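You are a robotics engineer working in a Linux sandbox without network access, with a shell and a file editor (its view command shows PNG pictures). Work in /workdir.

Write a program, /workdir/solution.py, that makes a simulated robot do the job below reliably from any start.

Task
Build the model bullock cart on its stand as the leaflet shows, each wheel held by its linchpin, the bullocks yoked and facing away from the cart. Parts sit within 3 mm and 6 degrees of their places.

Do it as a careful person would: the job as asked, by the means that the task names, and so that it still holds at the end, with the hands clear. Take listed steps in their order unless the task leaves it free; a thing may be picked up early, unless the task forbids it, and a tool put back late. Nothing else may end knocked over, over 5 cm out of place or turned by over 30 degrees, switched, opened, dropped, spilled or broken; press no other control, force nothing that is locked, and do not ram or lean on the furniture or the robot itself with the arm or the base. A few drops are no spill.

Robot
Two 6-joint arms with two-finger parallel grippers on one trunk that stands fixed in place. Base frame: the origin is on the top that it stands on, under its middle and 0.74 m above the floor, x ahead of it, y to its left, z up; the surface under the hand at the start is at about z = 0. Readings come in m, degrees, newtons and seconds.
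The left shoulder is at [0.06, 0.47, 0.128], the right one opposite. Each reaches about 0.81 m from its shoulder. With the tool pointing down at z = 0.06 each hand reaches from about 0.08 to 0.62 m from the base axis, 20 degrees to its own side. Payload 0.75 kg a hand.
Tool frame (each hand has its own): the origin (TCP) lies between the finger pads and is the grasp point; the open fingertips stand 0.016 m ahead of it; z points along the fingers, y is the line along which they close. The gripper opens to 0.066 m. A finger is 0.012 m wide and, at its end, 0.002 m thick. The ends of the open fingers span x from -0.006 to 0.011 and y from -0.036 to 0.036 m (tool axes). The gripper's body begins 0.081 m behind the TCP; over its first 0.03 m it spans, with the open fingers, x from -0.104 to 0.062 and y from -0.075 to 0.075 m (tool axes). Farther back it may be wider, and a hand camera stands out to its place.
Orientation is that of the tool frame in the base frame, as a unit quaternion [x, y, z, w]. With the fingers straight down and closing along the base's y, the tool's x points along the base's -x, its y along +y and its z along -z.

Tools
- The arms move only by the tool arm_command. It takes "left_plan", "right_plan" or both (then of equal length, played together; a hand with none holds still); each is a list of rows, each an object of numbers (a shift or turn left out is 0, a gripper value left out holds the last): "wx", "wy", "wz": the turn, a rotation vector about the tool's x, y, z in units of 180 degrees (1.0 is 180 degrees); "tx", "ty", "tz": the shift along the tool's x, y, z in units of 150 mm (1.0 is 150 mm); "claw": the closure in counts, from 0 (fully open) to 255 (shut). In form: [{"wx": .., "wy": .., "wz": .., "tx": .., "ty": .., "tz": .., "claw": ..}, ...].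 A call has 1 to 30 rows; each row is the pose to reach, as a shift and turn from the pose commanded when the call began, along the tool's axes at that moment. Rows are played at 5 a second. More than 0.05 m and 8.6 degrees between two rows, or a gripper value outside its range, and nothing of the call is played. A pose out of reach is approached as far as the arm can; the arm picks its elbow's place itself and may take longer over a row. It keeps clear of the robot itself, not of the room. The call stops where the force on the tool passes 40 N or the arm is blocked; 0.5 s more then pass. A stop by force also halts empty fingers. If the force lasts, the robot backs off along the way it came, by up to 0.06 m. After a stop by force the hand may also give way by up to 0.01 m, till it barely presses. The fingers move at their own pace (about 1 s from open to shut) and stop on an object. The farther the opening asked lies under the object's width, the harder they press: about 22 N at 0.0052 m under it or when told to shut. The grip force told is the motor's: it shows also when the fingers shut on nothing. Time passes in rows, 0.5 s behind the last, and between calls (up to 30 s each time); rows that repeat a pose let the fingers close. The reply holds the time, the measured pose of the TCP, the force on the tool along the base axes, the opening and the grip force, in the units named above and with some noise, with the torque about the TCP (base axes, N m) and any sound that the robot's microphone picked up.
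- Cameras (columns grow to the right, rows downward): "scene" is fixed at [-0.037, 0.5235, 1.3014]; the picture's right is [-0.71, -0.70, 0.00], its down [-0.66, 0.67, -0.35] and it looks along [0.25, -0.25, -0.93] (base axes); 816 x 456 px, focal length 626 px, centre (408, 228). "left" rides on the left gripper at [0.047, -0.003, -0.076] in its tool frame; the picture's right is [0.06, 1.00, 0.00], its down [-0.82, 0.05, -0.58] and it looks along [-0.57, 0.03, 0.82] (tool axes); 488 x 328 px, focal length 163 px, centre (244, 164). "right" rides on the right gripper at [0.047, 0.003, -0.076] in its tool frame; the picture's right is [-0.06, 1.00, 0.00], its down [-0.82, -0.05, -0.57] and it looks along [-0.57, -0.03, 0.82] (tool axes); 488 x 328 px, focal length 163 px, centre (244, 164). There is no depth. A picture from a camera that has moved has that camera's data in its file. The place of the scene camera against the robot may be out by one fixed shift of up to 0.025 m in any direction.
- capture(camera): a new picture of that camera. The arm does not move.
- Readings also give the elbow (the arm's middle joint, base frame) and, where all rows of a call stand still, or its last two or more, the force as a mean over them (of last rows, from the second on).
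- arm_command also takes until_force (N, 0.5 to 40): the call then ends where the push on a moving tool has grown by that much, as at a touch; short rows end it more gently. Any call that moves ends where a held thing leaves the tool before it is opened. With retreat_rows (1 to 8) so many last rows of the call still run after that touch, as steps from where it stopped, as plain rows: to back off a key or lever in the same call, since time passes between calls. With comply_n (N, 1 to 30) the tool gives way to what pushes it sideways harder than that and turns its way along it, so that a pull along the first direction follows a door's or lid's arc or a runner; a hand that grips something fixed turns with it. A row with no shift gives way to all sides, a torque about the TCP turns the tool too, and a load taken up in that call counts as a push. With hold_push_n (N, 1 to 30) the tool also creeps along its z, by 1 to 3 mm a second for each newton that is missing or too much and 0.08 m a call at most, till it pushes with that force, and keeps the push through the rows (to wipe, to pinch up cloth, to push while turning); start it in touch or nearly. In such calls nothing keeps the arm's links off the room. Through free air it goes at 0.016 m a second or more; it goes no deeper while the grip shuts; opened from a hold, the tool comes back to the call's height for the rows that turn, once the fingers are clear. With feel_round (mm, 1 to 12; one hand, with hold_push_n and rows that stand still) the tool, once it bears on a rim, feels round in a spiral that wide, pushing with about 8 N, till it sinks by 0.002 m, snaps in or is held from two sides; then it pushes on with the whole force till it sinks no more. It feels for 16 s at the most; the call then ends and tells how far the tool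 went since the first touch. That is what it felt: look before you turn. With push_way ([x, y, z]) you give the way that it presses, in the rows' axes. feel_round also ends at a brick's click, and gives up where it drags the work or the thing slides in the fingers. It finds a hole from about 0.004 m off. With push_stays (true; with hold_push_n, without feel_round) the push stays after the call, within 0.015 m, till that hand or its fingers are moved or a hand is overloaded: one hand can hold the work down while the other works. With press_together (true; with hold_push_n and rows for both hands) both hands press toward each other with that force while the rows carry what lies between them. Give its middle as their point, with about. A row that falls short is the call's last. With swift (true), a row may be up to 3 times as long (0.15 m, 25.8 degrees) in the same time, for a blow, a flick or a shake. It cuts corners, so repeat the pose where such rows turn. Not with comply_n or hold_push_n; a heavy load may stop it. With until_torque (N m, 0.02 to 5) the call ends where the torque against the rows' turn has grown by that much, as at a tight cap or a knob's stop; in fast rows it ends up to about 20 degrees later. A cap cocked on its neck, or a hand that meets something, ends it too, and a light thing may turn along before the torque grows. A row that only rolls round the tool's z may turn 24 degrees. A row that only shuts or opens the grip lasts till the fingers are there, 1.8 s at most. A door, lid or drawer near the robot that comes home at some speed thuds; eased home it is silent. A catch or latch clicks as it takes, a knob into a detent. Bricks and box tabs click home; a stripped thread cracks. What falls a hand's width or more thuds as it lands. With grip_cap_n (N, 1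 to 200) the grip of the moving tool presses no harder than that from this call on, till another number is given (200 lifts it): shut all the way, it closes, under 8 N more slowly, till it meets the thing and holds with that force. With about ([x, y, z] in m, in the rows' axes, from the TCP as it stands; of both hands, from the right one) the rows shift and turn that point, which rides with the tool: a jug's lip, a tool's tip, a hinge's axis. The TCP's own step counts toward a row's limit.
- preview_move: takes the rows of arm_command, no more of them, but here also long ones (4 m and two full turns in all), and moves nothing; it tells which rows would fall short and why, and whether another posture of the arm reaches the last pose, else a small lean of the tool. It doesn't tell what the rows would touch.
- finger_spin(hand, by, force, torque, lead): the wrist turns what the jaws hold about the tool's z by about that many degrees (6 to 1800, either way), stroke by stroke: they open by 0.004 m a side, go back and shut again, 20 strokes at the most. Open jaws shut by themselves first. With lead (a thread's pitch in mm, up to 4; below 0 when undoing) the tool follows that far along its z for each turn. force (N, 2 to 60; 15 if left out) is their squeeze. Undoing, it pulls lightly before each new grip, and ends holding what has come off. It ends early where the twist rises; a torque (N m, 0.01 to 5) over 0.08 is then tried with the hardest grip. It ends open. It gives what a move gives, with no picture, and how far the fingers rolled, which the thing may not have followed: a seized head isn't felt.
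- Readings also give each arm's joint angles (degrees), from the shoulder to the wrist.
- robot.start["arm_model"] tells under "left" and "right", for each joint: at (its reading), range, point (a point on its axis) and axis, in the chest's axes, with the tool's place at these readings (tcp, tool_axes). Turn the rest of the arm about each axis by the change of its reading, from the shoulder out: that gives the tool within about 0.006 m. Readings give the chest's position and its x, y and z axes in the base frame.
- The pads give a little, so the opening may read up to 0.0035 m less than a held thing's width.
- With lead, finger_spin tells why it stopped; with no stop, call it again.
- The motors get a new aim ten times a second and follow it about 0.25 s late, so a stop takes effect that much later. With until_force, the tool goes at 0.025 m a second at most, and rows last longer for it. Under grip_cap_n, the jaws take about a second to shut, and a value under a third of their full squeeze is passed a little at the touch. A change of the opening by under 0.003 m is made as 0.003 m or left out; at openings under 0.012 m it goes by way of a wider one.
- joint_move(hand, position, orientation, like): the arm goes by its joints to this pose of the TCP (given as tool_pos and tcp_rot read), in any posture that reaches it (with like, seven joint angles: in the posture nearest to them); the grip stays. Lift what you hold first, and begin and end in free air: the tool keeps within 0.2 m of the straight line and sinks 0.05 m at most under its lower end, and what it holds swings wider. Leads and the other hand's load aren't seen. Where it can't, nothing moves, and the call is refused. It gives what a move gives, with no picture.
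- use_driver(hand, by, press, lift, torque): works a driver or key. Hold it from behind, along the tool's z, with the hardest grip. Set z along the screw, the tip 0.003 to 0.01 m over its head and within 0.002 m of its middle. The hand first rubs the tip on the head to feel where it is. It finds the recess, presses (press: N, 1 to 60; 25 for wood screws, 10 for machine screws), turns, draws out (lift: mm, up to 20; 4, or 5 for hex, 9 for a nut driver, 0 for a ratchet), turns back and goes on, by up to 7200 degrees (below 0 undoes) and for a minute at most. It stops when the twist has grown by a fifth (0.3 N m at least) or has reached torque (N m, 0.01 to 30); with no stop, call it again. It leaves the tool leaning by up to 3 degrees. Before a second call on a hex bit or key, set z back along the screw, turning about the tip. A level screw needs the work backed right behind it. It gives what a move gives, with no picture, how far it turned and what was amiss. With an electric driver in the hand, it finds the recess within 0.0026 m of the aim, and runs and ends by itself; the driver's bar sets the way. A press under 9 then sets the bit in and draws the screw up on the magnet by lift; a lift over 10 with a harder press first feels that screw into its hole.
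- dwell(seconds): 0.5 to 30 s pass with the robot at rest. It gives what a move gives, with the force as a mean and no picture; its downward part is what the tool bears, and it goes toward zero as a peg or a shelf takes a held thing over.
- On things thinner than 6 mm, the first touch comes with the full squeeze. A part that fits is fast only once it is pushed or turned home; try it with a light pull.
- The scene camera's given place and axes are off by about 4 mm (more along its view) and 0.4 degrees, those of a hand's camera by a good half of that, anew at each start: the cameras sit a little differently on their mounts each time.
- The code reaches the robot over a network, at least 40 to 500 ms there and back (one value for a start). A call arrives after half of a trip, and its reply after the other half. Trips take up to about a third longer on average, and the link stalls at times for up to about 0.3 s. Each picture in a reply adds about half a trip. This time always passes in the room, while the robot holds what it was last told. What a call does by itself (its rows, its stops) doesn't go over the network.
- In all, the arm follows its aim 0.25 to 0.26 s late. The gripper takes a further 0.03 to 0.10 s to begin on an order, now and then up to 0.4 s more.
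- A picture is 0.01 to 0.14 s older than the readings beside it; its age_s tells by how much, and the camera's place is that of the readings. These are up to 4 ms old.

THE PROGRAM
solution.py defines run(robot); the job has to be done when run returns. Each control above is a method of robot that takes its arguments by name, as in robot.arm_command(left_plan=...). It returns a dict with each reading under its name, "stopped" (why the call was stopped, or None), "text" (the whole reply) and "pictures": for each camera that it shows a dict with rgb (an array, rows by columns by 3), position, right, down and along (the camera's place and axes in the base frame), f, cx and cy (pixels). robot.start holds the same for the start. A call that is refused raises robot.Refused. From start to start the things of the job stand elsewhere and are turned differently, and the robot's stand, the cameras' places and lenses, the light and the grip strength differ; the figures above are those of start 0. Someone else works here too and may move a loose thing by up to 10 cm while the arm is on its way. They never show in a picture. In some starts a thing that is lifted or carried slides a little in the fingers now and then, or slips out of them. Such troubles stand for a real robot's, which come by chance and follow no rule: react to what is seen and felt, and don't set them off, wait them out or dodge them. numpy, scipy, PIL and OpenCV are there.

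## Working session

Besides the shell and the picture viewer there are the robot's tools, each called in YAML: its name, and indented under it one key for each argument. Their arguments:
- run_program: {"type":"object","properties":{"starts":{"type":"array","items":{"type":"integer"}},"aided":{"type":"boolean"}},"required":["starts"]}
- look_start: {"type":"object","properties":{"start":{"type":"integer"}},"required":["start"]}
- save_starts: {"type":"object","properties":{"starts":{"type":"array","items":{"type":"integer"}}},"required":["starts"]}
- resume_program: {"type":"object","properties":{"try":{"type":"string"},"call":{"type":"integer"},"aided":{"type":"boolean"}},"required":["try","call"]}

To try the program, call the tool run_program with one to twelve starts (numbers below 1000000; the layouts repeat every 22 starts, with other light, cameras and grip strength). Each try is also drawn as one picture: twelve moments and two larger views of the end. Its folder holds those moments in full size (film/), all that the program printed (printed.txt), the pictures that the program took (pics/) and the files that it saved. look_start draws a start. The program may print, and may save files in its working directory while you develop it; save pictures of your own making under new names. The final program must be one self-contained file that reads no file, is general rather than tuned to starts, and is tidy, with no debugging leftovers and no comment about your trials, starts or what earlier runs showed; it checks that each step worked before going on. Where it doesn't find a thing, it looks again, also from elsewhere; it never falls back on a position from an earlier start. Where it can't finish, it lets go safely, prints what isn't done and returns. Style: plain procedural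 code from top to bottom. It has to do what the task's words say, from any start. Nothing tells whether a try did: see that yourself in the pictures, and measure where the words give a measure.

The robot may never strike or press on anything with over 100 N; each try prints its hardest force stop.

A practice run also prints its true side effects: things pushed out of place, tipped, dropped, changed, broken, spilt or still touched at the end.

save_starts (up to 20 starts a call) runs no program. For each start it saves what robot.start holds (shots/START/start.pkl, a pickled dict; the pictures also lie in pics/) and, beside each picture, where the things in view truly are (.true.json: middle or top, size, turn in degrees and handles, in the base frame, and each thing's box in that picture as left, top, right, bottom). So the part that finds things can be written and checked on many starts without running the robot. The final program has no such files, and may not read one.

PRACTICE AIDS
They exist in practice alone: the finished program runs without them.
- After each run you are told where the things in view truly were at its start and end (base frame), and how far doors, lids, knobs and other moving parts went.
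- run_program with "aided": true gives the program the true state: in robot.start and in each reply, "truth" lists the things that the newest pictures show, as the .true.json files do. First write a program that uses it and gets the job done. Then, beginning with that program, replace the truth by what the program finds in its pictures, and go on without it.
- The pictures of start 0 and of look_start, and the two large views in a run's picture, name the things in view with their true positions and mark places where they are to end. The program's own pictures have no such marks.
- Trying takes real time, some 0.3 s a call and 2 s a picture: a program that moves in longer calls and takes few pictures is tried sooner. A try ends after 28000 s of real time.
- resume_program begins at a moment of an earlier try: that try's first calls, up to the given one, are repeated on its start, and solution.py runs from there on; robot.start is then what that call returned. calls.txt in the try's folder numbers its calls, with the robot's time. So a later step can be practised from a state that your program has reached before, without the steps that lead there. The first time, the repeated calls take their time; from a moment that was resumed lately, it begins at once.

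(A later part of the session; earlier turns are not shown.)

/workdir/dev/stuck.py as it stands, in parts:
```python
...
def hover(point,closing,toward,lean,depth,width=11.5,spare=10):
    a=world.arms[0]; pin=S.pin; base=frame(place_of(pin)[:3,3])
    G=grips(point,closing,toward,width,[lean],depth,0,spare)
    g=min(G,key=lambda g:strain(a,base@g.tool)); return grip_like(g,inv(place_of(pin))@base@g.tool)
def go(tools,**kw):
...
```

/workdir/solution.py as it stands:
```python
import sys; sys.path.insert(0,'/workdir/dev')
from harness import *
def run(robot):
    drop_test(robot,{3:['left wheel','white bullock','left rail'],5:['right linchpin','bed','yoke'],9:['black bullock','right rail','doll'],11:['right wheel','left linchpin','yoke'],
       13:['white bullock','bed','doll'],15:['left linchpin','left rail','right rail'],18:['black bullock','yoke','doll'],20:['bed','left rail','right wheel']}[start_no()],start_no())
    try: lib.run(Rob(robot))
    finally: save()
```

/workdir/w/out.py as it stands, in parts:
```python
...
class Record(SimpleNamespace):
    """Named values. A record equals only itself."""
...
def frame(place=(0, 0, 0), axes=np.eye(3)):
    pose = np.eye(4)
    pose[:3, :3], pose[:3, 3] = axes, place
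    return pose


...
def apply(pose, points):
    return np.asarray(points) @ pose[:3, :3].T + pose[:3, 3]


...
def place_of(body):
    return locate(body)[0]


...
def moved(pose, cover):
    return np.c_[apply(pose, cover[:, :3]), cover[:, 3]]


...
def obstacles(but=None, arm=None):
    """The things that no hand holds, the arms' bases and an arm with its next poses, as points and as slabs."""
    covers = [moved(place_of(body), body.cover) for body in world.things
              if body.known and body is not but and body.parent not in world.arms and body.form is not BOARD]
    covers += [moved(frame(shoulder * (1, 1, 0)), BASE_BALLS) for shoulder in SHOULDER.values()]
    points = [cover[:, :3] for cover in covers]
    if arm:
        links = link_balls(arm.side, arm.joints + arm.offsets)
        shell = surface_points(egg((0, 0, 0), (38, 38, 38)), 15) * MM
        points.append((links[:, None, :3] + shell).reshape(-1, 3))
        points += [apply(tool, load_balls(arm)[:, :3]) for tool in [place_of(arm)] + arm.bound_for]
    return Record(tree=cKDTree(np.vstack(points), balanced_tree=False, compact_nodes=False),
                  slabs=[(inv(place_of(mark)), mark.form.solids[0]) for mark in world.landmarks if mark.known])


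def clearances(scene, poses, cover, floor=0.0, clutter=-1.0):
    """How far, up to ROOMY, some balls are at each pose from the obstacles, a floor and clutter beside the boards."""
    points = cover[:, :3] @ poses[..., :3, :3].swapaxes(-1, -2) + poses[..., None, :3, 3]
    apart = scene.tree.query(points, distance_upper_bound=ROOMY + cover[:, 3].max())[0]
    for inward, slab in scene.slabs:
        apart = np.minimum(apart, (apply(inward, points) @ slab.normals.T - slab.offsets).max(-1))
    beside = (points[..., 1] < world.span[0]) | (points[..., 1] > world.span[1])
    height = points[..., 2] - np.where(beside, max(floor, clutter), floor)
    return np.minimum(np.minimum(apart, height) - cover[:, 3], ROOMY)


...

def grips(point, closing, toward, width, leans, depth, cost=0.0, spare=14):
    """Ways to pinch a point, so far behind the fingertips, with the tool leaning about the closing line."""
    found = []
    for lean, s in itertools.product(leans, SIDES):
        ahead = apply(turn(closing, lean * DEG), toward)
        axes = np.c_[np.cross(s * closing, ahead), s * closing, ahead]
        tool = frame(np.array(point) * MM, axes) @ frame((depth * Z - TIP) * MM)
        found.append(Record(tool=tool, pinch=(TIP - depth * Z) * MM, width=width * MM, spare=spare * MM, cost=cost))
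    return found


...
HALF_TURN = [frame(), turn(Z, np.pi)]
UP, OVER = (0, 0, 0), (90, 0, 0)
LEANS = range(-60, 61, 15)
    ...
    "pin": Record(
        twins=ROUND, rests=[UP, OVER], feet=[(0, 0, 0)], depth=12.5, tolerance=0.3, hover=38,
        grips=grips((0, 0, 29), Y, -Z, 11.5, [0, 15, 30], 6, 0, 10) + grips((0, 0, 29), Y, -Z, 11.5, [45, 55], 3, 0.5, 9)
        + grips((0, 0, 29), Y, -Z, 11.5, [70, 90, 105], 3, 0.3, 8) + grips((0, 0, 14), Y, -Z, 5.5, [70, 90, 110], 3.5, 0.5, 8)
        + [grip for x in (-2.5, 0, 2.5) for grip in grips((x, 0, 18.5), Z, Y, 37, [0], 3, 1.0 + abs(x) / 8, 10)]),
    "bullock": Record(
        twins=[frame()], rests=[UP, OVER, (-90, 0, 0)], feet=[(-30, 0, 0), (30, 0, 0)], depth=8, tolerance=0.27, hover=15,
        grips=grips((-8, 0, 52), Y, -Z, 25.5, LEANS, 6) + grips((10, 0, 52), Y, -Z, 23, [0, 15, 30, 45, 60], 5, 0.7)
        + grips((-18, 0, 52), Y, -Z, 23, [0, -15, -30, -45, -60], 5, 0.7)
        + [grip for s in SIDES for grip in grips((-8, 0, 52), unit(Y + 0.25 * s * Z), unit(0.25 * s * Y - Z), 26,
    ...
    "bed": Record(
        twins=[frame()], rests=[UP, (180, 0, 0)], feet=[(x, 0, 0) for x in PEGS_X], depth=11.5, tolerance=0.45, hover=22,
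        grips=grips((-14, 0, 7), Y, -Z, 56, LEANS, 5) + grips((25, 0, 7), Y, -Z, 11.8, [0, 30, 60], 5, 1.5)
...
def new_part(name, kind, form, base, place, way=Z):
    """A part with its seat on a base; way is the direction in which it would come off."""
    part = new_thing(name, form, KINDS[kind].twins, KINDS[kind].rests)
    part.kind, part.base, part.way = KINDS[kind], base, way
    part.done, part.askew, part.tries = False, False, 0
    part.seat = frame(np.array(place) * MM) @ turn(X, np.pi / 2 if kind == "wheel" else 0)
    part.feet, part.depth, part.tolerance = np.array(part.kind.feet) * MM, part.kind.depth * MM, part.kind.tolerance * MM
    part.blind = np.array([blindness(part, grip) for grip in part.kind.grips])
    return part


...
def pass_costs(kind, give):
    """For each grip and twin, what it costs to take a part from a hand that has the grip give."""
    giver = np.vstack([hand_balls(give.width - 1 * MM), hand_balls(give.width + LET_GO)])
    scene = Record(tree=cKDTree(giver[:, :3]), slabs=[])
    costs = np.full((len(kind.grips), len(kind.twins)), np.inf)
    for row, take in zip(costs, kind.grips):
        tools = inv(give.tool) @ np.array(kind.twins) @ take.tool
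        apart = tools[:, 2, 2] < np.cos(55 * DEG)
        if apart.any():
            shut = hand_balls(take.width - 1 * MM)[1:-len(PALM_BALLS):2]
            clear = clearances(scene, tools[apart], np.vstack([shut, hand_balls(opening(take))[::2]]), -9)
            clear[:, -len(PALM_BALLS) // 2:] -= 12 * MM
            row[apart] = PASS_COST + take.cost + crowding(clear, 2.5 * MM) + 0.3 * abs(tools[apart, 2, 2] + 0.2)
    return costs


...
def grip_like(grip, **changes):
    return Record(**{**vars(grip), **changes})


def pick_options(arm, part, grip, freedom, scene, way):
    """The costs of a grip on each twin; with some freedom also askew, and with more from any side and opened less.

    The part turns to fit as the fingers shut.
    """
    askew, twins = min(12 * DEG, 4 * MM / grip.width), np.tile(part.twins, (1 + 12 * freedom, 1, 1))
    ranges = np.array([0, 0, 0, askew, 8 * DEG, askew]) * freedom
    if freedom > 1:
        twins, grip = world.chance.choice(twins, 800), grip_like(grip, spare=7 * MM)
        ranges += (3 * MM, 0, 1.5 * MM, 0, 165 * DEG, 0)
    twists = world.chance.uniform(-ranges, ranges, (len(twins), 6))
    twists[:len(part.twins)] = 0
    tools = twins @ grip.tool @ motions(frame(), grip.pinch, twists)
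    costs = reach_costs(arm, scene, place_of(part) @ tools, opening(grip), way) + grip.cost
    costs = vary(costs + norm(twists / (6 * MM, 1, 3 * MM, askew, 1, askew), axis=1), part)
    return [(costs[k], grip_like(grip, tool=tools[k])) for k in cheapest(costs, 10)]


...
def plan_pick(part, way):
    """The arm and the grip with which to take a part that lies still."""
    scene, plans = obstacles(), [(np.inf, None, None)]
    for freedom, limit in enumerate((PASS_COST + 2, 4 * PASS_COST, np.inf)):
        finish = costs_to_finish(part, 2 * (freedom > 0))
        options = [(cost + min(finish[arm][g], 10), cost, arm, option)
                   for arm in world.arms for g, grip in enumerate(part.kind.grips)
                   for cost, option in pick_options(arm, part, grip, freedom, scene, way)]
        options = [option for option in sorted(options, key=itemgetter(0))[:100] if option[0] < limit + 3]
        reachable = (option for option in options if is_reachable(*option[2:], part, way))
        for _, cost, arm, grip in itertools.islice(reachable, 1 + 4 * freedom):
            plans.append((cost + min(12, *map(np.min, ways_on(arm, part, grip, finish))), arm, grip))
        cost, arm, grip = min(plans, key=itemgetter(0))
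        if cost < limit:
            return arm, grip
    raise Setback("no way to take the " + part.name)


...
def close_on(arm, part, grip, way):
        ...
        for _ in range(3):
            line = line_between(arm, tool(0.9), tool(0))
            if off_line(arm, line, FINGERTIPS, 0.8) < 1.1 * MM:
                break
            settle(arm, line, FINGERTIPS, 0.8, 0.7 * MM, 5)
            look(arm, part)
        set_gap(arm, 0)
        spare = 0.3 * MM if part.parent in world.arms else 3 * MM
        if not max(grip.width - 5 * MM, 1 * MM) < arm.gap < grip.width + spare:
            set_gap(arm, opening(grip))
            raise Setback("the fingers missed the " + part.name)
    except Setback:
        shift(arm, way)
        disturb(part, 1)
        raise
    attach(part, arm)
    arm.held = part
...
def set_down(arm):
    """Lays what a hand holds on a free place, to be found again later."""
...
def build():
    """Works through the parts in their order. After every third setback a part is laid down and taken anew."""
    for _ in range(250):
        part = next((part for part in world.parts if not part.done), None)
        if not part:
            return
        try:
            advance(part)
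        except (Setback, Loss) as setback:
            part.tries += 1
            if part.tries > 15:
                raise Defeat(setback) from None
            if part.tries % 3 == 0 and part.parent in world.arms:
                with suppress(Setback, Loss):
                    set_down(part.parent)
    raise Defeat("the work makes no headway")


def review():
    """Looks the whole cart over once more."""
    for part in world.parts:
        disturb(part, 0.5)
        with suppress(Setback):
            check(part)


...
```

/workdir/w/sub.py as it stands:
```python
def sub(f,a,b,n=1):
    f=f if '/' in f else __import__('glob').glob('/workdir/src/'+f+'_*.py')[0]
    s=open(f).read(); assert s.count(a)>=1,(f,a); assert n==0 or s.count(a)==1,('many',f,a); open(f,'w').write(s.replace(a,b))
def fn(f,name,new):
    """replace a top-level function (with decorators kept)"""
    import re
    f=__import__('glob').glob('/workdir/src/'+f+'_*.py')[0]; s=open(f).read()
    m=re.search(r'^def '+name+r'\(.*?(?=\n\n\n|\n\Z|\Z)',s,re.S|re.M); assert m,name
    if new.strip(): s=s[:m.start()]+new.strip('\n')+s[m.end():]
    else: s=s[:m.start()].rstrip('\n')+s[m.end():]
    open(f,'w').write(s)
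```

```bash
cd /workdir; cat > w/e6.py <<'EOF'
import sys; sys.path.insert(0,'w')
from sub import *
sub('p7','def grips(point, closing, toward, width, leans, depth, cost=0.0, spare=14):','def grips(point, closing, toward, width, leans, depth, cost=0.0, spare=14, play=1.0):')
sub('p7','''        found.append(Record(tool=tool, pinch=(TIP - depth * Z) * MM, width=width * MM, spare=spare * MM, cost=cost))
''','''        found.append(Record(tool=tool, pinch=(TIP - depth * Z) * MM, width=width * MM, spare=spare * MM,
                            cost=cost, play=play))
''')
sub('p7','''        twins=ROUND, rests=[UP, OVER], feet=[(0, 0, 0)], depth=12.5, tolerance=0.3, hover=38,
        grips=grips((0, 0, 29), Y, -Z, 11.5, [0, 15, 30], 6, 0, 10) + grips((0, 0, 29), Y, -Z, 11.5, [45, 55], 3, 0.5, 9)
        + grips((0, 0, 29), Y, -Z, 11.5, [70, 90, 105], 3, 0.3, 8) + grips((0, 0, 14), Y, -Z, 5.5, [70, 90, 110], 3.5, 0.5, 8)
        + [grip for x in (-2.5, 0, 2.5) for grip in grips((x, 0, 18.5), Z, Y, 37, [0], 3, 1.0 + abs(x) / 8, 10)]),
''','''        twins=ROUND, rests=[UP, OVER, DOWN], feet=[(0, 0, 0)], depth=12.5, tolerance=0.3, hover=38,
        grips=grips((0, 0, 29), Y, -Z, 11.5, [0, 15, 30], 6, 0, 10)
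        + grips((0, 0, 29), Y, -Z, 11.5, [45, 55], 3, 0.5, 9)
        + grips((0, 0, 29), Y, -Z, 11.5, [70, 90, 105], 2.6, 0.3, 8)
        + grips((0, 0, 14), Y, -Z, 5.5, [70, 90, 110], 3.3, 0.5, 8, 0.6)
        + [grip for x in (-2.5, 0, 2.5) for grip in grips((x, 0, 18.5), Z, Y, 37, [0], 3, 1 + abs(x) / 8, 10, 0.3)]),
''')
sub('p7','UP, OVER = (0, 0, 0), (90, 0, 0)','UP, OVER, DOWN = (0, 0, 0), (90, 0, 0), (180, 0, 0)')
sub('p7','''        twins=[frame()], rests=[UP, OVER, (-90, 0, 0)], feet=[(-30, 0, 0), (30, 0, 0)], depth=8, tolerance=0.27, hover=15,
''','''        twins=[frame()], rests=[UP, OVER, (-90, 0, 0)],
        feet=[(-30, 0, 0), (30, 0, 0)], depth=8, tolerance=0.27, hover=15,
''')
sub('p7','rests=[UP, (180, 0, 0)]','rests=[UP, DOWN]')
sub('p7','''    part.feet, part.depth, part.tolerance = np.array(part.kind.feet) * MM, part.kind.depth * MM, part.kind.tolerance * MM
''','''    part.feet, part.depth = np.array(part.kind.feet) * MM, part.kind.depth * MM
    part.tolerance = part.kind.tolerance * MM
''')
sub('p7','''    twists[:len(part.twins)] = 0
''','''    twists[:len(part.twins)] = 0
    twists[:, [0, 2, 3, 5]] *= grip.play
''')
sub('p7','''    scene, plans = obstacles(), [(np.inf, None, None)]
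''','''    scene, plans = obstacles(), [(np.inf, None, None)]
    lowest = moved(place_of(part), part.cover)[:, 2].min()
    scene.floor = max(lowest, 0) * (lowest < 4 * MM)
''')
sub('p5','''    return Record(tree=cKDTree(np.vstack(points), balanced_tree=False, compact_nodes=False),
''','''    return Record(tree=cKDTree(np.vstack(points), balanced_tree=False, compact_nodes=False), floor=0,
''')
sub('p5','''    height = points[..., 2] - np.where(beside, max(floor, clutter), floor)
''','''    height = points[..., 2] - np.maximum(np.where(beside, clutter, -1), floor + scene.floor)
''')
sub('p7','slabs=[])','slabs=[], floor=0)')
sub('p8','''        if not max(grip.width - 5 * MM, 1 * MM) < arm.gap < grip.width + spare:''','''        if not -min(5 * MM, 1.2 * MM + 0.14 * grip.width) < arm.gap - grip.width < spare:''')
sub('p9','''            if part.tries % 3 == 0 and part.parent in world.arms:
                with suppress(Setback, Loss):
                    set_down(part.parent)
''','''            if part.tries % 3 == 0:
                with suppress(Setback, Loss):
                    if part.parent in world.arms:
                        set_down(part.parent)
                    review()
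''')
sub('p9','''    """Works through the parts in their order. After every third setback a part is laid down and taken anew."""''','''    """Works through the parts in their order. At every third setback a part is laid down and the cart looked over."""''')
sub('p9','''    """Looks the whole cart over once more."""
    for part in world.parts:
''','''    """Looks once more at all that has been built."""
    for part in filter(attrgetter("done"), world.parts):
''')
sub('/workdir/dev/stuck.py','grip_like(g,inv(place_of(pin))@base@g.tool)','grip_like(g,tool=inv(place_of(pin))@base@g.tool)')
EOF
python3 w/e6.py; grep -n "itemgetter" src/p1*; grep -n "def skin" -A16 src/p2*; grep -n "" src/p6x_search.py | sed -n 1,234p
```

```text
4:from operator import itemgetter
111:def skin(form):
112-    """Balls that cover a shape, closer together on its small solids and along its sharp edges."""
113-    sharp = form.kind == CREASE
114-    lines = [np.linspace(a, b, int(norm(a - b) / (2 * MM)), endpoint=False)
115-             for a, b in zip(form.starts[sharp], form.ends[sharp])]
116-    faces = [balls([solid.rings / MM], np.clip(solid.radius / MM / 12, 2.5, 7), 0) for solid in form.solids]
117-    return np.vstack(faces + [np.c_[line, np.zeros(len(line))] for line in lines])
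1:
2:
3:# ---------------------------------------------------------------- finding things
4:
5:WORK_AREA = np.array([(0.08, -0.34), (0.56, 0.72)])
6:SPOTS = np.array([(x, y, 0.02) for k, y in enumerate(np.linspace(-0.22, 0.62, 7)) for x in (0.21, 0.38)[::(-1) ** k]])
7:# The boards raise or sink what lies on them by about this much from a middle height.
8:SUPPORT = 10 * MM
9:
10:
11:def resting_poses(form, twins, rests):
12:    """The distinct ways in which a shape may lie on a level top, with its middle over the origin."""
13:    poses = []
14:    for rest, spin in itertools.product(rests, ROUND):
15:        axes = spin @ from_twist(np.r_[0, 0, 0, rest] * DEG)
16:        if all(abs((axes @ twins - other)[:, :3, :3]).max((1, 2)).min() > 0.01 for other in poses):
17:            poses.append(frame(-apply(axes, form.middle) * (1, 1, 0) - apply(axes, form.corners)[:, 2].min() * Z) @ axes)
18:    return poses
19:
20:
21:def rays_through(picture, uv):
22:    return np.c_[(uv - picture.centre) / picture.f, np.ones(len(uv))]
23:
24:
25:def places_by_colour(picture, body, height, size):
26:    """Places at a height that the picture shows near the body's chief colour, where nothing known has it."""
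27:    camera = place_of(picture.arm.camera)
28:    mask = likeness(picture, body.form.solids[0].paint, 0.7) > 0.5
29:    rows, columns = np.nonzero(mask)
30:    rays = rays_through(picture, np.c_[columns, rows])
31:    ways = rays @ camera[:3, :3].T
32:    reach = (camera[2, 3] / np.maximum(-ways[:, 2], 0.01))[:, None]
33:    spots = (camera[:3, 3] + ways * reach)[:, :2]
34:    free = np.flatnonzero(((spots > WORK_AREA[0] - 0.05) & (spots < WORK_AREA[1] + 0.05)).all(1))
35:    for other in world.arms + world.things:
36:        if other.known and (other.form is body.form or other not in world.landmarks):
37:            free = free[~hidden(other.form, inv(camera) @ place_of(other), (rays * reach)[free], 2.5 / picture.f)]
38:    mask = np.zeros(mask.shape, np.uint8)
39:    mask[rows[free], columns[free]] = 1
40:    step = int(np.clip(size / 9, 1, 6))
41:    rows, columns = np.nonzero(cv2.dilate(mask, np.ones((int(0.7 * size) | 1,) * 2))[::step, ::step])
42:    ways = unit(rays_through(picture, step * np.c_[columns, rows])) @ camera[:3, :3].T
43:    places = camera[:3, 3] + ways * ((camera[2, 3] - height) / np.maximum(-ways[:, 2], 0.01))[:, None]
44:    near = norm(places - camera[:3, 3], axis=1) < 0.3 + 4 * body.form.radius
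45:    return places[near & ((places[:, :2] > WORK_AREA[0]) & (places[:, :2] < WORK_AREA[1])).all(1)]
46:
47:
48:def tossed_poses(part):
49:    """Some of the ways in which a part that fell may lie, leaning on other things or on top of them."""
50:    chance, poses = world.chance, []
51:    for rest in chance.choice(part.rests, 150):
52:        middle = apply(rest, part.form.middle)
53:        lean = from_twist(np.r_[0, 0, 0, chance.normal(size=3) * chance.uniform(5, 35) * DEG])
54:        poses.append(frame(middle + chance.choice([0.01, 0.03, 0.07]) * Z) @ lean @ frame(-middle) @ rest)
55:    return poses
56:
57:
58:def sightings(picture, body, rests):
59:    """A few poses, well apart, at which a picture may show a thing that rests in one of some ways."""
60:    camera, form, found = place_of(picture.arm.camera), body.form, []
61:    view, floor = inv(camera), SUPPORT * (body in world.parts)
62:    heights = np.round([apply(rest, form.middle)[2] for rest in rests], 3)
63:    for height in set(heights):
64:        size = picture.f * form.radius / max(camera[2, 3] - max(height - 0.04, 0), 0.05)
65:        blur = int(np.clip(size / 12 + 0.5, 1, 5))
66:        places = places_by_colour(picture, body, floor + height, size) - height * Z
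67:        cells = np.unique(np.round(unit(places - camera[:3, 3])[:, :2] / 0.35), axis=0, return_inverse=True)[1].ravel()
68:        for cell, rest in itertools.product(set(cells), np.array(rests)[heights == height]):
69:            here = places[cells == cell]
70:            edges = outline(picture, form, view @ frame(here.mean(0)) @ rest, [own_hand(picture.arm)])
71:            if len(edges.uv) > 15:
72:                moves = np.tile(frame(), (len(here), 1, 1))
73:                moves[:, :3, 3] = (here - here.mean(0)) @ camera[:3, :3]
74:                scores = (merits(picture, thinned(edges, 100), moves, blur) - CHANCE_MERIT) * edges.weight.sum() ** 0.25
75:                found += [(scores[k], frame(here[k]) @ rest) for k in np.argsort(-scores)[:3]]
76:    poses = []
77:    for _, pose in sorted(found, key=lambda pair: -pair[0]):
78:        corners = form.corners[::len(form.corners) // 8]
79:        if all(norm(apply(pose, corners) - apply(other, corners), axis=1).max() > 0.45 * form.radius for other in poses):
80:            poses.append(pose)
81:        if len(poses) == 5:
82:            break
83:    return poses
84:
85:
86:def recall(postures):
87:    """Puts the arms, in thought, as they were when a picture was taken."""
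88:    for arm, (joints, form) in zip(world.arms, postures):
89:        set_joints(arm, joints)
90:        arm.form = form
91:
92:
93:def put_at_rest(body, pose, lean, mm, degrees):
94:    tilt, sunk = (lean, 6 + 0.6 * lean) if body in world.parts else (0.05, 0.3)
95:    put(body, pose, spread((mm, mm, sunk), (tilt, tilt, degrees)))
96:
97:
98:@lru_cache(300)
99:def guesses(picture, body, lean):
100:    """The best sightings of a thing in a picture, each with its fit; lean is how many degrees off level it may lie."""
101:    recall(picture.postures)
102:    found = []
103:    for pose in sightings(picture, body, body.rests if lean < 10 else tossed_poses(body)):
104:        put_at_rest(body, pose, lean, 3 + 0.04 * body.form.radius / MM, max(lean, 6))
105:        fit = fit_body(picture, body) if share_in_view(picture, body) > 0.55 else None
106:        if fit and fit.evidence > -0.4:
107:            found.append(Record(picture=picture, pose=pose, fit=fit, promise=fit.evidence * fit.merit + 1))
108:    return sorted(found, key=lambda guess: -guess.promise)[:3]
109:
110:
111:def try_out(body, guess, pictures, lean):
112:    """Takes a guess for true and follows it through the other pictures. Gives the evidence of each."""
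113:    recall(guess.picture.postures)
114:    put_at_rest(body, guess.pose, lean, 40, 20)
115:    take_fit(guess.picture, body, guess.fit)
116:    loose, evidence, shown = body in world.parts, [guess.fit.evidence], []
117:    for picture in pictures:
118:        recall(picture.postures)
119:        share, distance = share_in_view(picture, body), norm(middle_of(body) - place_of(picture.arm.camera)[:3, 3])
120:        if picture is not guess.picture and share > (0.6 if loose else 0.3) and distance < 0.3 + 3 * body.form.radius:
121:            shown.append((distance / share, picture))
122:    for _, picture in sorted(shown, key=itemgetter(0))[:4 if loose else 11]:
123:        recall(picture.postures)
124:        fit = fit_body(picture, body)
125:        if fit:
126:            evidence.append(fit.evidence)
127:            if is_sound(fit) and (loose or fit.merit > 0.6):
128:                take_fit(picture, body, fit)
129:    log_try(body, guess, evidence)
130:    return np.array(evidence)
131:
132:
133:def beliefs():
134:    return world.doubt.copy(), [dict(vars(body)) for body in world.bodies]
135:
136:
137:def believe(doubt, bodies):
138:    world.doubt = doubt.copy()
139:    for body, values in zip(world.bodies, bodies):
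140:        vars(body).update(values)
141:
142:
143:def is_double(body):
144:    """Whether a thing has been put where another one of its kind is."""
145:    for other in world.things:
146:        if other.form is body.form and other.known and other is not body:
147:            apart = cKDTree(body.cover[:, :3]).query(apply(relative(body, other)[0], other.cover[:, :3]))[0]
148:            return (apart < 2.5 * MM + 0.03 * body.form.radius).mean() > 0.3
149:    return False
150:
151:
152:def identify(body, pictures, lean):
153:    """Puts a thing where some pictures bear out that it is. Failing that, gives the places worth a closer look."""
154:    now, before, trials = postures(), beliefs(), []
155:    found = [guess for picture in pictures for guess in guesses(picture, body, lean)]
156:    for guess in sorted(found, key=lambda guess: -guess.promise)[:8 if body in world.parts else 4]:
157:        believe(*before)
158:        evidence = try_out(body, guess, pictures, lean) - 9 * is_double(body)
159:        guess.promise = 0.85 * min(guess.promise, evidence.sum() + 1)
160:        trials.append(Record(evidence=evidence, place=middle_of(body), beliefs=beliefs()))
161:    trials.sort(key=lambda trial: -trial.evidence.sum())
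162:    best = np.sort(trials[0].evidence)[::-1] if trials else []
163:    sure = len(best) > 1 and best[0] > 1 and best[1] > 0.5 and best.mean() > 0.4
164:    believe(*(trials[0].beliefs if sure else before))
165:    body.known = sure
166:    note("identify", body.name, body.known, best, trials[0].place / MM if trials else "")
167:    recall(now)
168:    return [trial.place for trial in trials if trial.evidence.sum() > 0]
169:
170:
171:def pictures_of(point, arms, distance):
172:    """A picture of a point from above, with the first of some arms that gets there."""
173:    for arm in arms:
174:        with suppress(Setback):
175:            tools = views_of(arm, point, (distance, distance + 0.04), 0, 40)[0][:25]
176:            if len(tools):
177:                park(arm.other)
178:            if travel_to_any(arm, world.chance.permutation(tools)[:3]):
179:                return [take_picture(arm)]
180:    return []
181:
182:
183:def keep_above_the_unknown():
184:    heights = [apply(rest, body.form.corners)[:, 2].max() for body in world.landmarks + world.parts
185:               for rest in body.rests if not body.known]
186:    world.floor = max(heights, default=0) + SUPPORT
187:
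188:
189:def find(body, pictures):
190:    """Looks from ever more places, adding to the pictures, until a thing is found."""
191:    body.known, looked, last = False, [-9 * Z], np.clip(middle_of(body), (*WORK_AREA[0], 0), (*WORK_AREA[1], 0.05))
192:    keep_above_the_unknown()
193:    for attempt in range(60):
194:        hunches = identify(body, pictures, (2, 6, 12)[attempt % 3] if attempt > 3 and body in world.parts else 2)
195:        if body.known:
196:            break
197:        hunches = [hunch for hunch in hunches if (norm(looked - hunch, axis=1) < 0.02).sum() < 3]
198:        if hunches and attempt % 4 < 3:
199:            point, distance = hunches[0], world.floor + 0.1
200:        else:
201:            spots = np.vstack([last, SPOTS])
202:            visits = (norm(spots[:, None] - looked, axis=2) < 1e-6).sum(1)
203:            point, distance = spots[np.argmin(0.3 * visits + norm(spots - last, axis=1))], 0.2
204:        looked.append(point)
205:        pictures += pictures_of(point, free_arms(point), distance)
206:    world.floor, body.misses = 0, 0
207:    if not body.known:
208:        raise Defeat("the %s is nowhere to be seen" % body.name)
209:
210:
211:def survey():
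212:    """Looks over the table with both hands and finds the stand, the boards and the parts."""
213:    keep_above_the_unknown()
214:    pictures = []
215:    for arm in world.arms:
216:        for gap in (20 * MM, FULL_GAP):
217:            set_gap(arm, gap)
218:            picture = take_picture(arm)
219:            see(picture, arm, 0)
220:        pictures.append(picture)
221:    left, right = world.arms
222:    for arm, spots in ((right, SPOTS[SPOTS[:, 1] < 0.25][::-1]), (left, SPOTS[SPOTS[:, 1] > 0.05])):
223:        for spot in spots:
224:            pictures += pictures_of(spot, [arm], 0.23)
225:    for body in world.landmarks:
226:        find(body, pictures)
227:    # The leaflet leans away behind all three, and other things lie to either side of them.
228:    corners = np.vstack([apply(place_of(body), body.form.corners) for body in world.landmarks])
229:    world.span = corners[:, 1].min() - 0.02, corners[:, 1].max() + 0.06
230:    put(world.leaflet, frame((corners[:, 0].max() + 0.01, middle_of(world.stand)[1], 0)), spread(1, 1))
231:    for part in sorted(world.parts, key=lambda part: -part.form.radius):
232:        find(part, pictures)
233:    # Where the parts lie now, the boards have slots and rests.
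234:    world.uneven = cKDTree(np.vstack([apply(place_of(part), part.cover[:, :3])[:, :2] for part in world.parts]))
```

```bash
cd /workdir; cat > w/e6.py <<'EOF'
import sys; sys.path.insert(0,'w')
from sub import *
sub('p1','from operator import itemgetter','from operator import attrgetter, itemgetter')
sub('p6x','''            poses.append(frame(-apply(axes, form.middle) * (1, 1, 0) - apply(axes, form.corners)[:, 2].min() * Z) @ axes)
''','''            lowest = apply(axes, form.corners)[:, 2].min()
            poses.append(frame(-apply(axes, form.middle) * (1, 1, 0) - lowest * Z) @ axes)
''')
sub('p6x','''    poses = []
    for _, pose in sorted(found, key=lambda pair: -pair[0]):
        corners = form.corners[::len(form.corners) // 8]
        if all(norm(apply(pose, corners) - apply(other, corners), axis=1).max() > 0.45 * form.radius for other in poses):
''','''    poses, corners, apart = [], form.corners[::len(form.corners) // 8], 0.45 * form.radius
    for _, pose in sorted(found, key=lambda pair: -pair[0]):
        if all(norm(apply(pose, corners) - apply(other, corners), axis=1).max() > apart for other in poses):
''')
EOF
python3 w/e6.py; python3 w/build.py
```

```text
unused []
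2180 lines
```

run_program:
  starts: [24,32,34,41]

```text
start 24: the program ran to its end; ended at 1792 s after 917 calls; force stops 0; side effects: none; picture: runs/039_start24/film.png
truly, at the start (base frame, m): cart stand middle [0.316, 0.207, 0.04], turned -85.0 degrees; cart wheel middle [0.405, 0.525, 0.044], turned 0.0 degrees; brass linchpin middle [0.209, 0.56, 0.02], turned -42.0 degrees; cart side rail middle [0.411, -0.116, 0.026], turned -89.0 degrees; cart wheel middle [0.405, 0.45, 0.044], turned 0.0 degrees; cart side rail middle [0.412, -0.171, 0.026], turned -89.0 degrees; white toy bullock middle [0.394, 0.37, 0.047], turned -90.0 degrees; black toy bullock middle [0.41, -0.056, 0.047], turned -89.0 degrees; cart bed middle [0.344, 0.008, 0.035], turned -89.0 degrees; cart yoke middle [0.261, -0.123, 0.027], turned -89.0 degrees; green peg doll middle [0.233, 0.616, 0.021], turned 3.0 degrees; cart body board middle [0.34, -0.072, 0.011], turned -89.0 degrees; green cloth middle [0.388, -0.278, 0.024], its own corners [[0.388, -0.267, 0.001], [0.304, -0.326, 0.002], [0.439, -0.246, 0.033], [0.515, -0.295, 0.001]], 17% lying open; cart leaflet middle [0.605, 0.2, 0.133], turned -90.0 degrees; yellow plug middle [0.259, -0.392, 0.02], turned -90.0 degrees; cart wheel board middle [0.345, 0.45, 0.007], turned -90.0 degrees
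truly, at the end (base frame, m): cart stand middle [0.316, 0.207, 0.04], turned -85.0 degrees; cart wheel middle [0.377, 0.257, 0.057], turned -175.0 degrees; brass linchpin middle [0.375, 0.272, 0.068], turned 87.0 degrees; cart side rail middle [0.392, 0.192, 0.094], turned 95.0 degrees; cart wheel middle [0.384, 0.168, 0.057], turned -175.0 degrees; brass linchpin middle [0.385, 0.153, 0.068], turned -96.0 degrees; cart side rail middle [0.389, 0.236, 0.094], turned 95.0 degrees; white toy bullock middle [0.231, 0.232, 0.051], turned -85.0 degrees; black toy bullock middle [0.236, 0.168, 0.051], turned -85.0 degrees; cart bed middle [0.326, 0.208, 0.081], turned -85.0 degrees; cart yoke middle [0.219, 0.199, 0.085], turned -85.0 degrees; green peg doll middle [0.33, 0.208, 0.093], turned 146.0 degrees; yellow plug middle [0.259, -0.434, 0.02], turned -90.0 degrees; yellow plug middle [0.259, -0.392, 0.02], turned -90.0 degrees; green plug middle [0.259, -0.476, 0.02], turned -90.0 degrees; green plug middle [0.259, -0.518, 0.02], turned -90.0 degrees
The cart is built.

start 32: the program ran to its end; ended at 2084 s after 863 calls; force stops 0; side effects: none; picture: runs/039_start32/film.png
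truly, at the start (base frame, m): cart stand middle [0.305, 0.194, 0.04], turned 84.0 degrees; cart wheel middle [0.405, 0.525, 0.044], turned 0.0 degrees; brass linchpin middle [0.173, 0.568, 0.006], turned 2.0 degrees; cart side rail middle [0.423, -0.112, 0.026], turned -90.0 degrees; cart wheel middle [0.405, 0.45, 0.044], turned 0.0 degrees; brass linchpin middle [0.192, 0.439, 0.006], turned 0.0 degrees; cart side rail middle [0.423, -0.167, 0.026], turned -90.0 degrees; white toy bullock middle [0.394, 0.37, 0.047], turned -90.0 degrees; black toy bullock middle [0.422, -0.052, 0.047], turned -90.0 degrees; cart bed middle [0.357, 0.013, 0.035], turned -90.0 degrees; cart yoke middle [0.273, -0.118, 0.027], turned -90.0 degrees; green peg doll middle [0.265, 0.4, 0.025], turned -90.0 degrees; cart body board middle [0.352, -0.067, 0.011], turned -90.0 degrees; green cloth middle [0.388, -0.278, 0.024], its own corners [[0.388, -0.267, 0.001], [0.304, -0.326, 0.002], [0.439, -0.246, 0.033], [0.515, -0.295, 0.001]], 17% lying open; cart leaflet middle [0.613, 0.182, 0.133], turned -90.0 degrees; yellow plug middle [0.259, -0.392, 0.02], turned -90.0 degrees
truly, at the end (base frame, m): cart stand middle [0.31, 0.176, 0.04], turned 86.0 degrees; cart wheel middle [0.248, 0.224, 0.057], turned -4.0 degrees; cart side rail middle [0.233, 0.159, 0.094], turned -94.0 degrees; cart wheel middle [0.242, 0.136, 0.057], turned 176.0 degrees; brass linchpin middle [0.242, 0.12, 0.068], turned -106.0 degrees; cart side rail middle [0.236, 0.203, 0.094], turned -94.0 degrees; white toy bullock middle [0.391, 0.138, 0.051], turned 86.0 degrees; black toy bullock middle [0.395, 0.202, 0.051], turned 86.0 degrees; cart bed middle [0.3, 0.176, 0.081], turned 86.0 degrees;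 cart yoke middle [0.407, 0.169, 0.085], turned -94.0 degrees; green peg doll middle [0.295, 0.176, 0.093], turned -70.0 degrees; yellow plug middle [0.259, -0.434, 0.02], turned -90.0 degrees; yellow plug middle [0.259, -0.392, 0.02], turned -90.0 degrees; green plug middle [0.259, -0.476, 0.02], turned -90.0 degrees; green plug middle [0.259, -0.518, 0.02], turned -90.0 degrees; cart wheel board middle [0.345, 0.45, 0.007], turned -90.0 degrees
The cart is built.

start 34: the program ran to its end; ended at 1521 s after 822 calls; force stops 0; side effects: none; picture: runs/039_start34/film.png
truly, at the start (base frame, m): cart stand middle [0.324, 0.093, 0.04], turned -84.0 degrees; cart wheel middle [0.405, 0.425, 0.044], turned 0.0 degrees; brass linchpin middle [0.187, 0.4, 0.006], turned -125.0 degrees; cart side rail middle [0.369, -0.205, 0.026], turned -89.0 degrees; cart wheel middle [0.405, 0.35, 0.044], turned 0.0 degrees; brass linchpin middle [0.144, 0.342, 0.006], turned -82.0 degrees; cart side rail middle [0.37, -0.26, 0.026], turned -89.0 degrees; white toy bullock middle [0.394, 0.27, 0.047], turned -90.0 degrees; black toy bullock middle [0.366, -0.145, 0.047], turned -89.0 degrees; cart bed middle [0.3, -0.081, 0.035], turned -89.0 degrees; cart yoke middle [0.219, -0.214, 0.027], turned -89.0 degrees; green peg doll middle [0.272, 0.542, 0.021], turned 153.0 degrees; cart body board middle [0.297, -0.162, 0.011], turned -89.0 degrees; green cloth middle [0.388, -0.378, 0.024], its own corners [[0.388, -0.367, 0.001], [0.304, -0.426, 0.002], [0.44, -0.346, 0.033], [0.515, -0.395, 0.001]], 17% lying open; cart leaflet middle [0.61, 0.075, 0.133], turned -91.0 degrees; yellow plug middle [0.259, -0.492, 0.02], turned -90.0 degrees
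truly, at the end (base frame, m): cart stand middle [0.324, 0.093, 0.04], turned -84.0 degrees; cart wheel middle [0.394, 0.057, 0.057], turned 6.0 degrees; brass linchpin middle [0.382, 0.16, 0.068], turned -82.0 degrees; cart side rail middle [0.395, 0.124, 0.094], turned -82.0 degrees; cart wheel middle [0.383, 0.145, 0.057], turned 6.0 degrees; brass linchpin middle [0.394, 0.041, 0.068], turned 109.0 degrees; cart side rail middle [0.401, 0.08, 0.094], turned -82.0 degrees; white toy bullock middle [0.239, 0.116, 0.051], turned -83.0 degrees; black toy bullock middle [0.246, 0.053, 0.051], turned -83.0 degrees; cart bed middle [0.334, 0.093, 0.081], turned -82.0 degrees; cart yoke middle [0.229, 0.079, 0.085], turned -82.0 degrees; green peg doll middle [0.339, 0.094, 0.093], turned -47.0 degrees; yellow plug middle [0.259, -0.492, 0.02], turned -90.0 degrees; yellow plug middle [0.259, -0.534, 0.02], turned -90.0 degrees; cart wheel board middle [0.345, 0.35, 0.007], turned -90.0 degrees; green cloth middle [0.388, -0.378, 0.024], its own corners [[0.388, -0.367, 0.001], [0.304, -0.426, 0.002], [0.44, -0.346, 0.033], [0.515, -0.395, 0.001]], 17% lying open
The cart is built.

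start 41: the program ran to its end; ended at 1005 s after 498 calls; force stops 0; side effects: none; picture: runs/039_start41/film.png
truly, at the start (base frame, m): cart stand middle [0.335, 0.202, 0.04], turned -85.0 degrees; cart wheel middle [0.405, 0.525, 0.044], turned 0.0 degrees; brass linchpin middle [0.235, 0.595, 0.006], turned 81.0 degrees; cart side rail middle [0.394, -0.1, 0.026], turned -82.0 degrees; cart wheel middle [0.405, 0.45, 0.044], turned 0.0 degrees; brass linchpin middle [0.186, 0.409, 0.006], turned 178.0 degrees; cart side rail middle [0.402, -0.154, 0.026], turned -82.0 degrees; white toy bullock middle [0.394, 0.37, 0.047], turned -90.0 degrees; black toy bullock middle [0.386, -0.04, 0.047], turned -82.0 degrees; cart bed middle [0.313, 0.015, 0.035], turned -82.0 degrees; cart yoke middle [0.246, -0.125, 0.027], turned -82.0 degrees; green peg doll middle [0.194, 0.527, 0.021], turned 45.0 degrees; cart body board middle [0.319, -0.064, 0.011], turned -82.0 degrees; green cloth middle [0.388, -0.278, 0.024], its own corners [[0.388, -0.267, 0.001], [0.304, -0.326, 0.002], [0.439, -0.246, 0.033], [0.515, -0.295, 0.001]], 17% lying open; cart leaflet middle [0.6, 0.165, 0.133], turned -90.0 degrees; yellow plug middle [0.259, -0.392, 0.02], turned -90.0 degrees
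truly, at the end (base frame, m): cart stand middle [0.283, 0.214, 0.04], turned -84.0 degrees; cart wheel middle [0.329, 0.523, 0.054], turned -87.0 degrees; brass linchpin middle [0.235, 0.595, 0.006], turned 81.0 degrees; cart side rail middle [0.394, -0.1, 0.026], turned -82.0 degrees; cart wheel middle [0.405, 0.45, 0.044], turned 0.0 degrees; brass linchpin middle [0.186, 0.409, 0.006], turned 178.0 degrees; cart side rail middle [0.402, -0.154, 0.026], turned -82.0 degrees; white toy bullock middle [0.394, 0.37, 0.047], turned -90.0 degrees; black toy bullock middle [0.386, -0.04, 0.047], turned -82.0 degrees; cart bed middle [0.313, 0.015, 0.035], turned -82.0 degrees; cart yoke middle [0.246, -0.125, 0.027], turned -82.0 degrees; green peg doll middle [0.194, 0.527, 0.021], turned 45.0 degrees; yellow plug middle [0.259, -0.434, 0.02], turned -90.0 degrees; yellow plug middle [0.259, -0.392, 0.02], turned -90.0 degrees; green plug middle [0.259, -0.476, 0.02], turned -90.0 degrees; green plug middle [0.259, -0.518, 0.02], turned -90.0 degrees
Stopped: the left wheel cannot be made out in the hand
Not in place: left wheel, right wheel, left linchpin, right linchpin, white bullock, black bullock, bed, left rail, right rail, doll, yoke
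```

View /workdir/runs/039_start41/film.png

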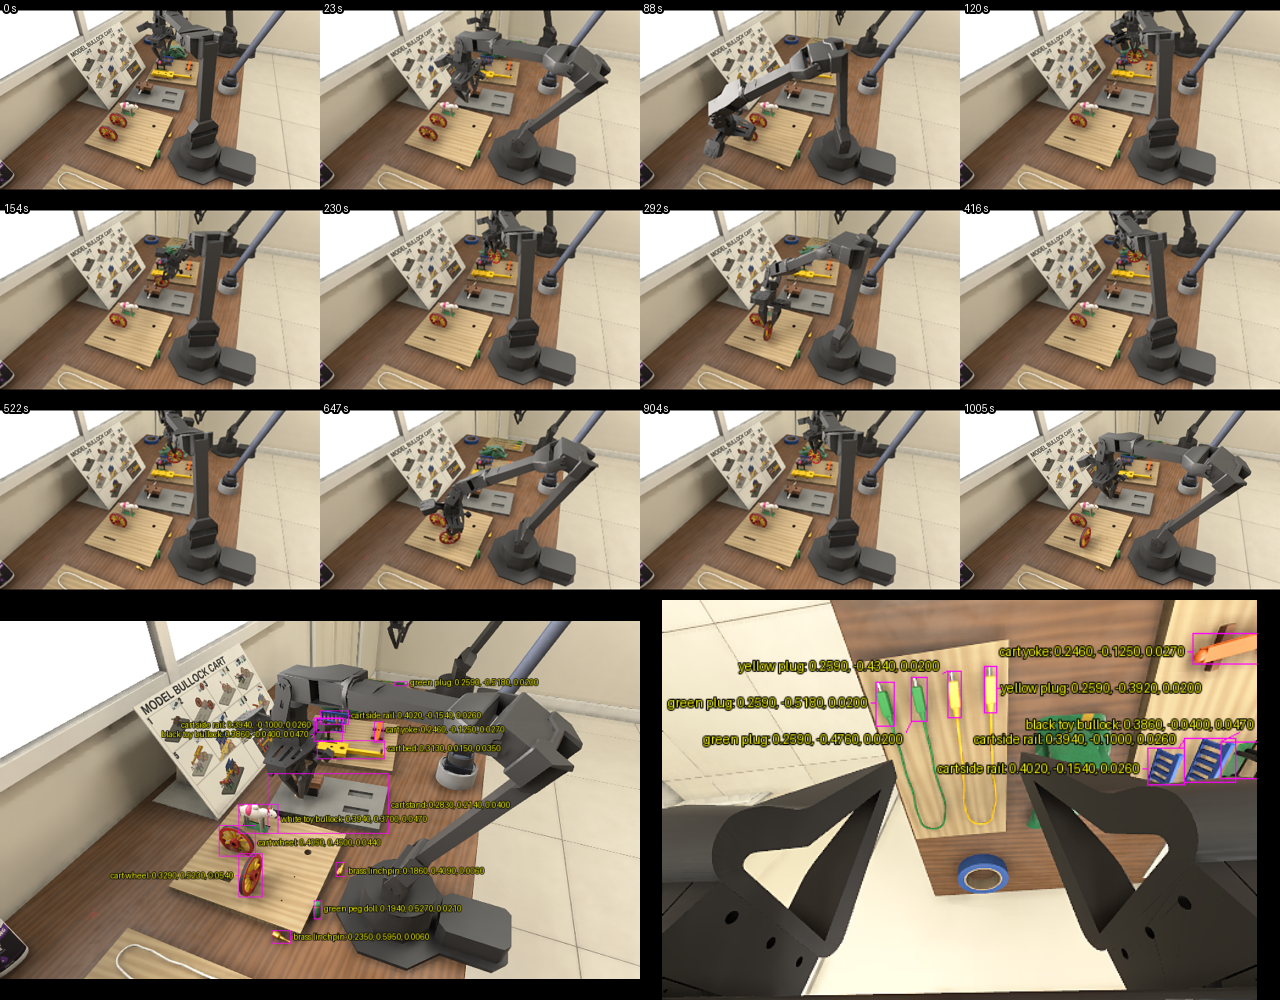

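```bash
cd /workdir; ls runs/039_start41 runs/039_start41/film; ls runs/039_start41/pics | wc -l; head -5 runs/039_start41/calls.txt; cat runs/039_start41/printed.txt | tail -5
```

```text
runs/039_start41:
calls.txt
film
film.png
pics
printed.txt
solution.py

runs/039_start41/film:
00_0s.png
01_23s.png
02_88s.png
03_120s.png
04_154s.png
05_230s.png
06_292s.png
07_416s.png
08_522s.png
09_647s.png
10_904s.png
11_1005s.png
480
1 0.8 s joint_move
2 1.7 s joint_move
3 4.9 s arm_command
4 5.0 s capture
5 6.6 s arm_command
Stopped: the left wheel cannot be made out in the hand
Not in place: left wheel, right wheel, left linchpin, right linchpin, white bullock, black bullock, bed, left rail, right rail, doll, yoke
```

```bash
cd /workdir; for r in 031_start14 031_start21; do echo $r; grep -E " tip |!!" runs/$r/notes.txt | sed -e 's/  */ /g' | cut -c1-170 | head -24; done; sed -n 1,60p runs/031_start21/solution.py; cat w/mk.sh
```

```text
031_start14
[26] before tip [228.5 464.2 23.7] gap 49.6 F [0.0, 0.6, 18.0] pin [217 465 20] t1 y97 board [334 445 7] t0 y-89
[28] close -8 47.5 tip [230.5 464.6 23.4] gap 45.9 F [-4.4, -0.1, 9.9] pin [218 465 20] t1 y97 board [334 445 7] t0 y-89
[30] close -4 43.9 tip [230.7 465.2 23.5] gap 42.8 F [-4.7, 3.7, 9.3] pin [218 465 19] t9 y119 board [334 445 7] t0 y-89
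[32] close 0 40.5 tip [231.5 465.4 24.3] gap 40.0 F [-5.6, -0.2, 0.9] pin [219 466 20] t11 y119 board [336 445 7] t0 y-89
[33] !! arm_command stopped in row 3 (left hand): the force on the tool passed its limit at 40 N (the readings are from after the stop); the commanded pose is now the mea
[35] close 4 37.0 tip [231.6 466. 24.4] gap 36.9 F [1.0, -0.3, 0.0] pin [220 466 20] t17 y118 board [337 445 7] t0 y-89
[36] !! arm_command stopped in row 3 (left hand): the force on the tool passed its limit at 40 N (the readings are from after the stop); the commanded pose is now the mea
[37] !! joint_move stopped (left hand): the force on the tool passed its limit at 40 N (the readings are from after the stop); the commanded pose is now the measured one 
[38] close 8 33.3 tip [232.6 464.9 25. ] gap 33.8 F [-1.2, -0.8, 0.3] pin [221 467 20] t22 y117 board [339 446 7] t0 y-90
[39] !! arm_command stopped in row 3 (left hand): the force on the tool passed its limit at 40 N (the readings are from after the stop); the commanded pose is now the mea
[41] close 12 28.8 tip [232.7 465.3 24.1] gap 28.8 F [1.9, 0.4, -0.6] pin [223 468 20] t31 y116 board [340 446 7] t0 y-90
[42] !! arm_command stopped in row 3 (left hand): the force on the tool passed its limit at 40 N (the readings are from after the stop); the commanded pose is now the mea
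[44] close 15 25.2 tip [234.2 467. 23.1] gap 25.1 F [-2.7, -0.2, 0.1] pin [225 467 20] t40 y113 board [342 446 7] t0 y-90
[45] !! arm_command stopped in row 3 (left hand): the force on the tool passed its limit at 40 N (the readings are from after the stop); the commanded pose is now the mea
[47] close 18 21.6 tip [234.7 466.5 22.2] gap 22.0 F [-2.8, 0.2, 1.1] pin [226 467 20] t49 y110 board [344 446 7] t0 y-90
[48] !! arm_command stopped in row 3 (left hand): the force on the tool passed its limit at 40 N (the readings are from after the stop); the commanded pose is now the mea
[50] close 21 18.0 tip [235.8 467.8 21.3] gap 20.1 F [1.6, 1.5, 2.3] pin [231 468 20] t43 y112 board [351 446 7] t0 y-90
[53] refresh tip [230.7 467.8 66.2] gap 40.0 F [0.7, 0.5, -6.4] pin [230 469 20] t43 y111 board [351 446 7] t0 y-90
031_start21
[27] before tip [238.5 517.4 23.9] gap 48.9 F [-3.7, -2.6, 26.3] pin [221 520 20] t1 y51 board [345 450 7] t0 y-90
[29] close -8 47.5 tip [238.4 517.1 24.6] gap 48.9 F [-11.5, -1.2, 20.3] pin [221 520 20] t1 y51 board [345 450 7] t0 y-90
[31] close -4 43.9 tip [241.7 517. 24.8] gap 43.5 F [-5.5, -0.8, 14.4] pin [222 521 20] t8 y51 board [345 450 7] t0 y-90
[33] close 0 40.5 tip [241.7 517. 25.7] gap 39.9 F [-5.9, -0.3, 0.3] pin [224 522 20] t7 y51 board [347 450 7] t0 y-91
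[35] close 4 37.0 tip [243.3 517.5 25.9] gap 37.0 F [-7.2, -0.4, 1.4] pin [226 524 20] t10 y50 board [349 451 7] t0 y-91
[36] !! arm_command stopped in row 3 (left hand): the force on the tool passed its limit at 40 N (the readings are from after the stop); the commanded pose is now the mea
[38] close 8 33.3 tip [243.5 517. 25.4] gap 33.2 F [-0.1, 0.0, 0.4] pin [229 526 20] t13 y49 board [351 451 7] t0 y-92
[39] !! arm_command stopped in row 3 (left hand): the force on the tool passed its limit at 40 N (the readings are from after the stop); the commanded pose is now the mea
[41] close 12 28.8 tip [243.8 518.3 24.9] gap 29.0 F [1.0, -1.0, 0.2] pin [230 527 20] t20 y50 board [353 452 7] t0 y-93
[42] !! arm_command stopped in row 3 (left hand): the force on the tool passed its limit at 40 N (the readings are from after the stop); the commanded pose is now the mea
[44] close 15 25.2 tip [242.3 521.5 24.3] gap 25.0 F [-6.5, -0.4, 0.4] pin [231 527 20] t22 y50 board [355 451 7] t0 y-93
[45] !! arm_command stopped in row 3 (left hand): the force on the tool passed its limit at 40 N (the readings are from after the stop); the commanded pose is now the mea
[46] !! joint_move stopped (left hand): the force on the tool passed its limit at 40 N (the readings are from after the stop); the commanded pose is now the measured one 
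[47] close 18 21.6 tip [243.6 520.7 23.1] gap 22.1 F [0.3, -0.4, 0.5] pin [234 528 20] t25 y50 board [358 450 7] t0 y-93
[48] !! arm_command stopped in row 3 (left hand): the force on the tool passed its limit at 40 N (the readings are from after the stop); the commanded pose is now the mea
[50] close 21 18.0 tip [243.3 522. 22.4] gap 18.1 F [-7.5, 0.5, 1.5] pin [235 527 20] t29 y51 board [360 449 7] t0 y-94
[53] refresh tip [238.5 521.9 66.7] gap 40.1 F [0.2, 0.5, -7.0] pin [235 527 20] t28 y50 board [360 449 7] t0 y-94
import sys; sys.path.insert(0,'/workdir/dev')
from stuck import *
def scissor(sign=1,press=2.5):
    a=world.arms[0]; pin=S.pin; bx=place_of(world.landmarks[1])[:3,0]; bx=bx*np.sign(bx[0])*sign; by=np.cross(Z,bx)
    def tool(x,z,s,up=0):
        foot=frame(np.r_[middle_of(pin)[:2],.014],np.c_[bx,by,Z])
        c=np.array([36-x,0,-z]); u=unit(c); ahead=np.cross(Y,u)
        return foot@frame(np.array([(36+x)/2,0,z/2+up])*MM,np.c_[np.cross(s*u,ahead),s*u,ahead])@frame(-TIP*MM),norm(c)*MM
    s=min(SIDES,key=lambda s:strain(a,tool(-12,18,s)[0]))
    set_gap(a,tool(-12,18,s)[1]); travel(a,tool(-12,18,s,28)[0]); look(a,pin)
    settle(a,line_between(a,tool(-12,18,s,25)[0],tool(-12,18,s,3)[0]),FINGERTIPS,1,.7*MM,4); look(a,pin)
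    follow(a,line_between(a,place_of(a),tool(-12,18,s,-press)[0],2*MM)); rep('before')
    for x,z in ((-8,18),(-4,18),(0,18.5),(4,18.5),(8,18),(12,16),(15,14),(18,12),(21,10)):
        t,g=tool(x,z,s,-press); c=command_for(a,readings_for(a,t))
        play(a,[c]*3,g); rep(f'close {x} {g/MM:.1f}')
    set_gap(a,.04); shift(a,Z*.04); refresh()
def main(robot):
    begin(robot)
    try: scissor(-1 if start_no()==8 else 1)
    except Setback as e: note('SETBACK',e); refresh()
def run(robot):
  try: main(robot)
  finally: save()
# mk.sh            -> dev wrapper; mk.sh run call -> resume wrapper
if [ -n "$1" ]; then X="resume(robot,'$1',$2)"; else X="lib.run(Rob(robot))"; fi
cat > /workdir/solution.py <<F
import sys; sys.path.insert(0,'/workdir/dev')
from harness import *
def run(robot):
  try: $X
  finally: save()
F
```

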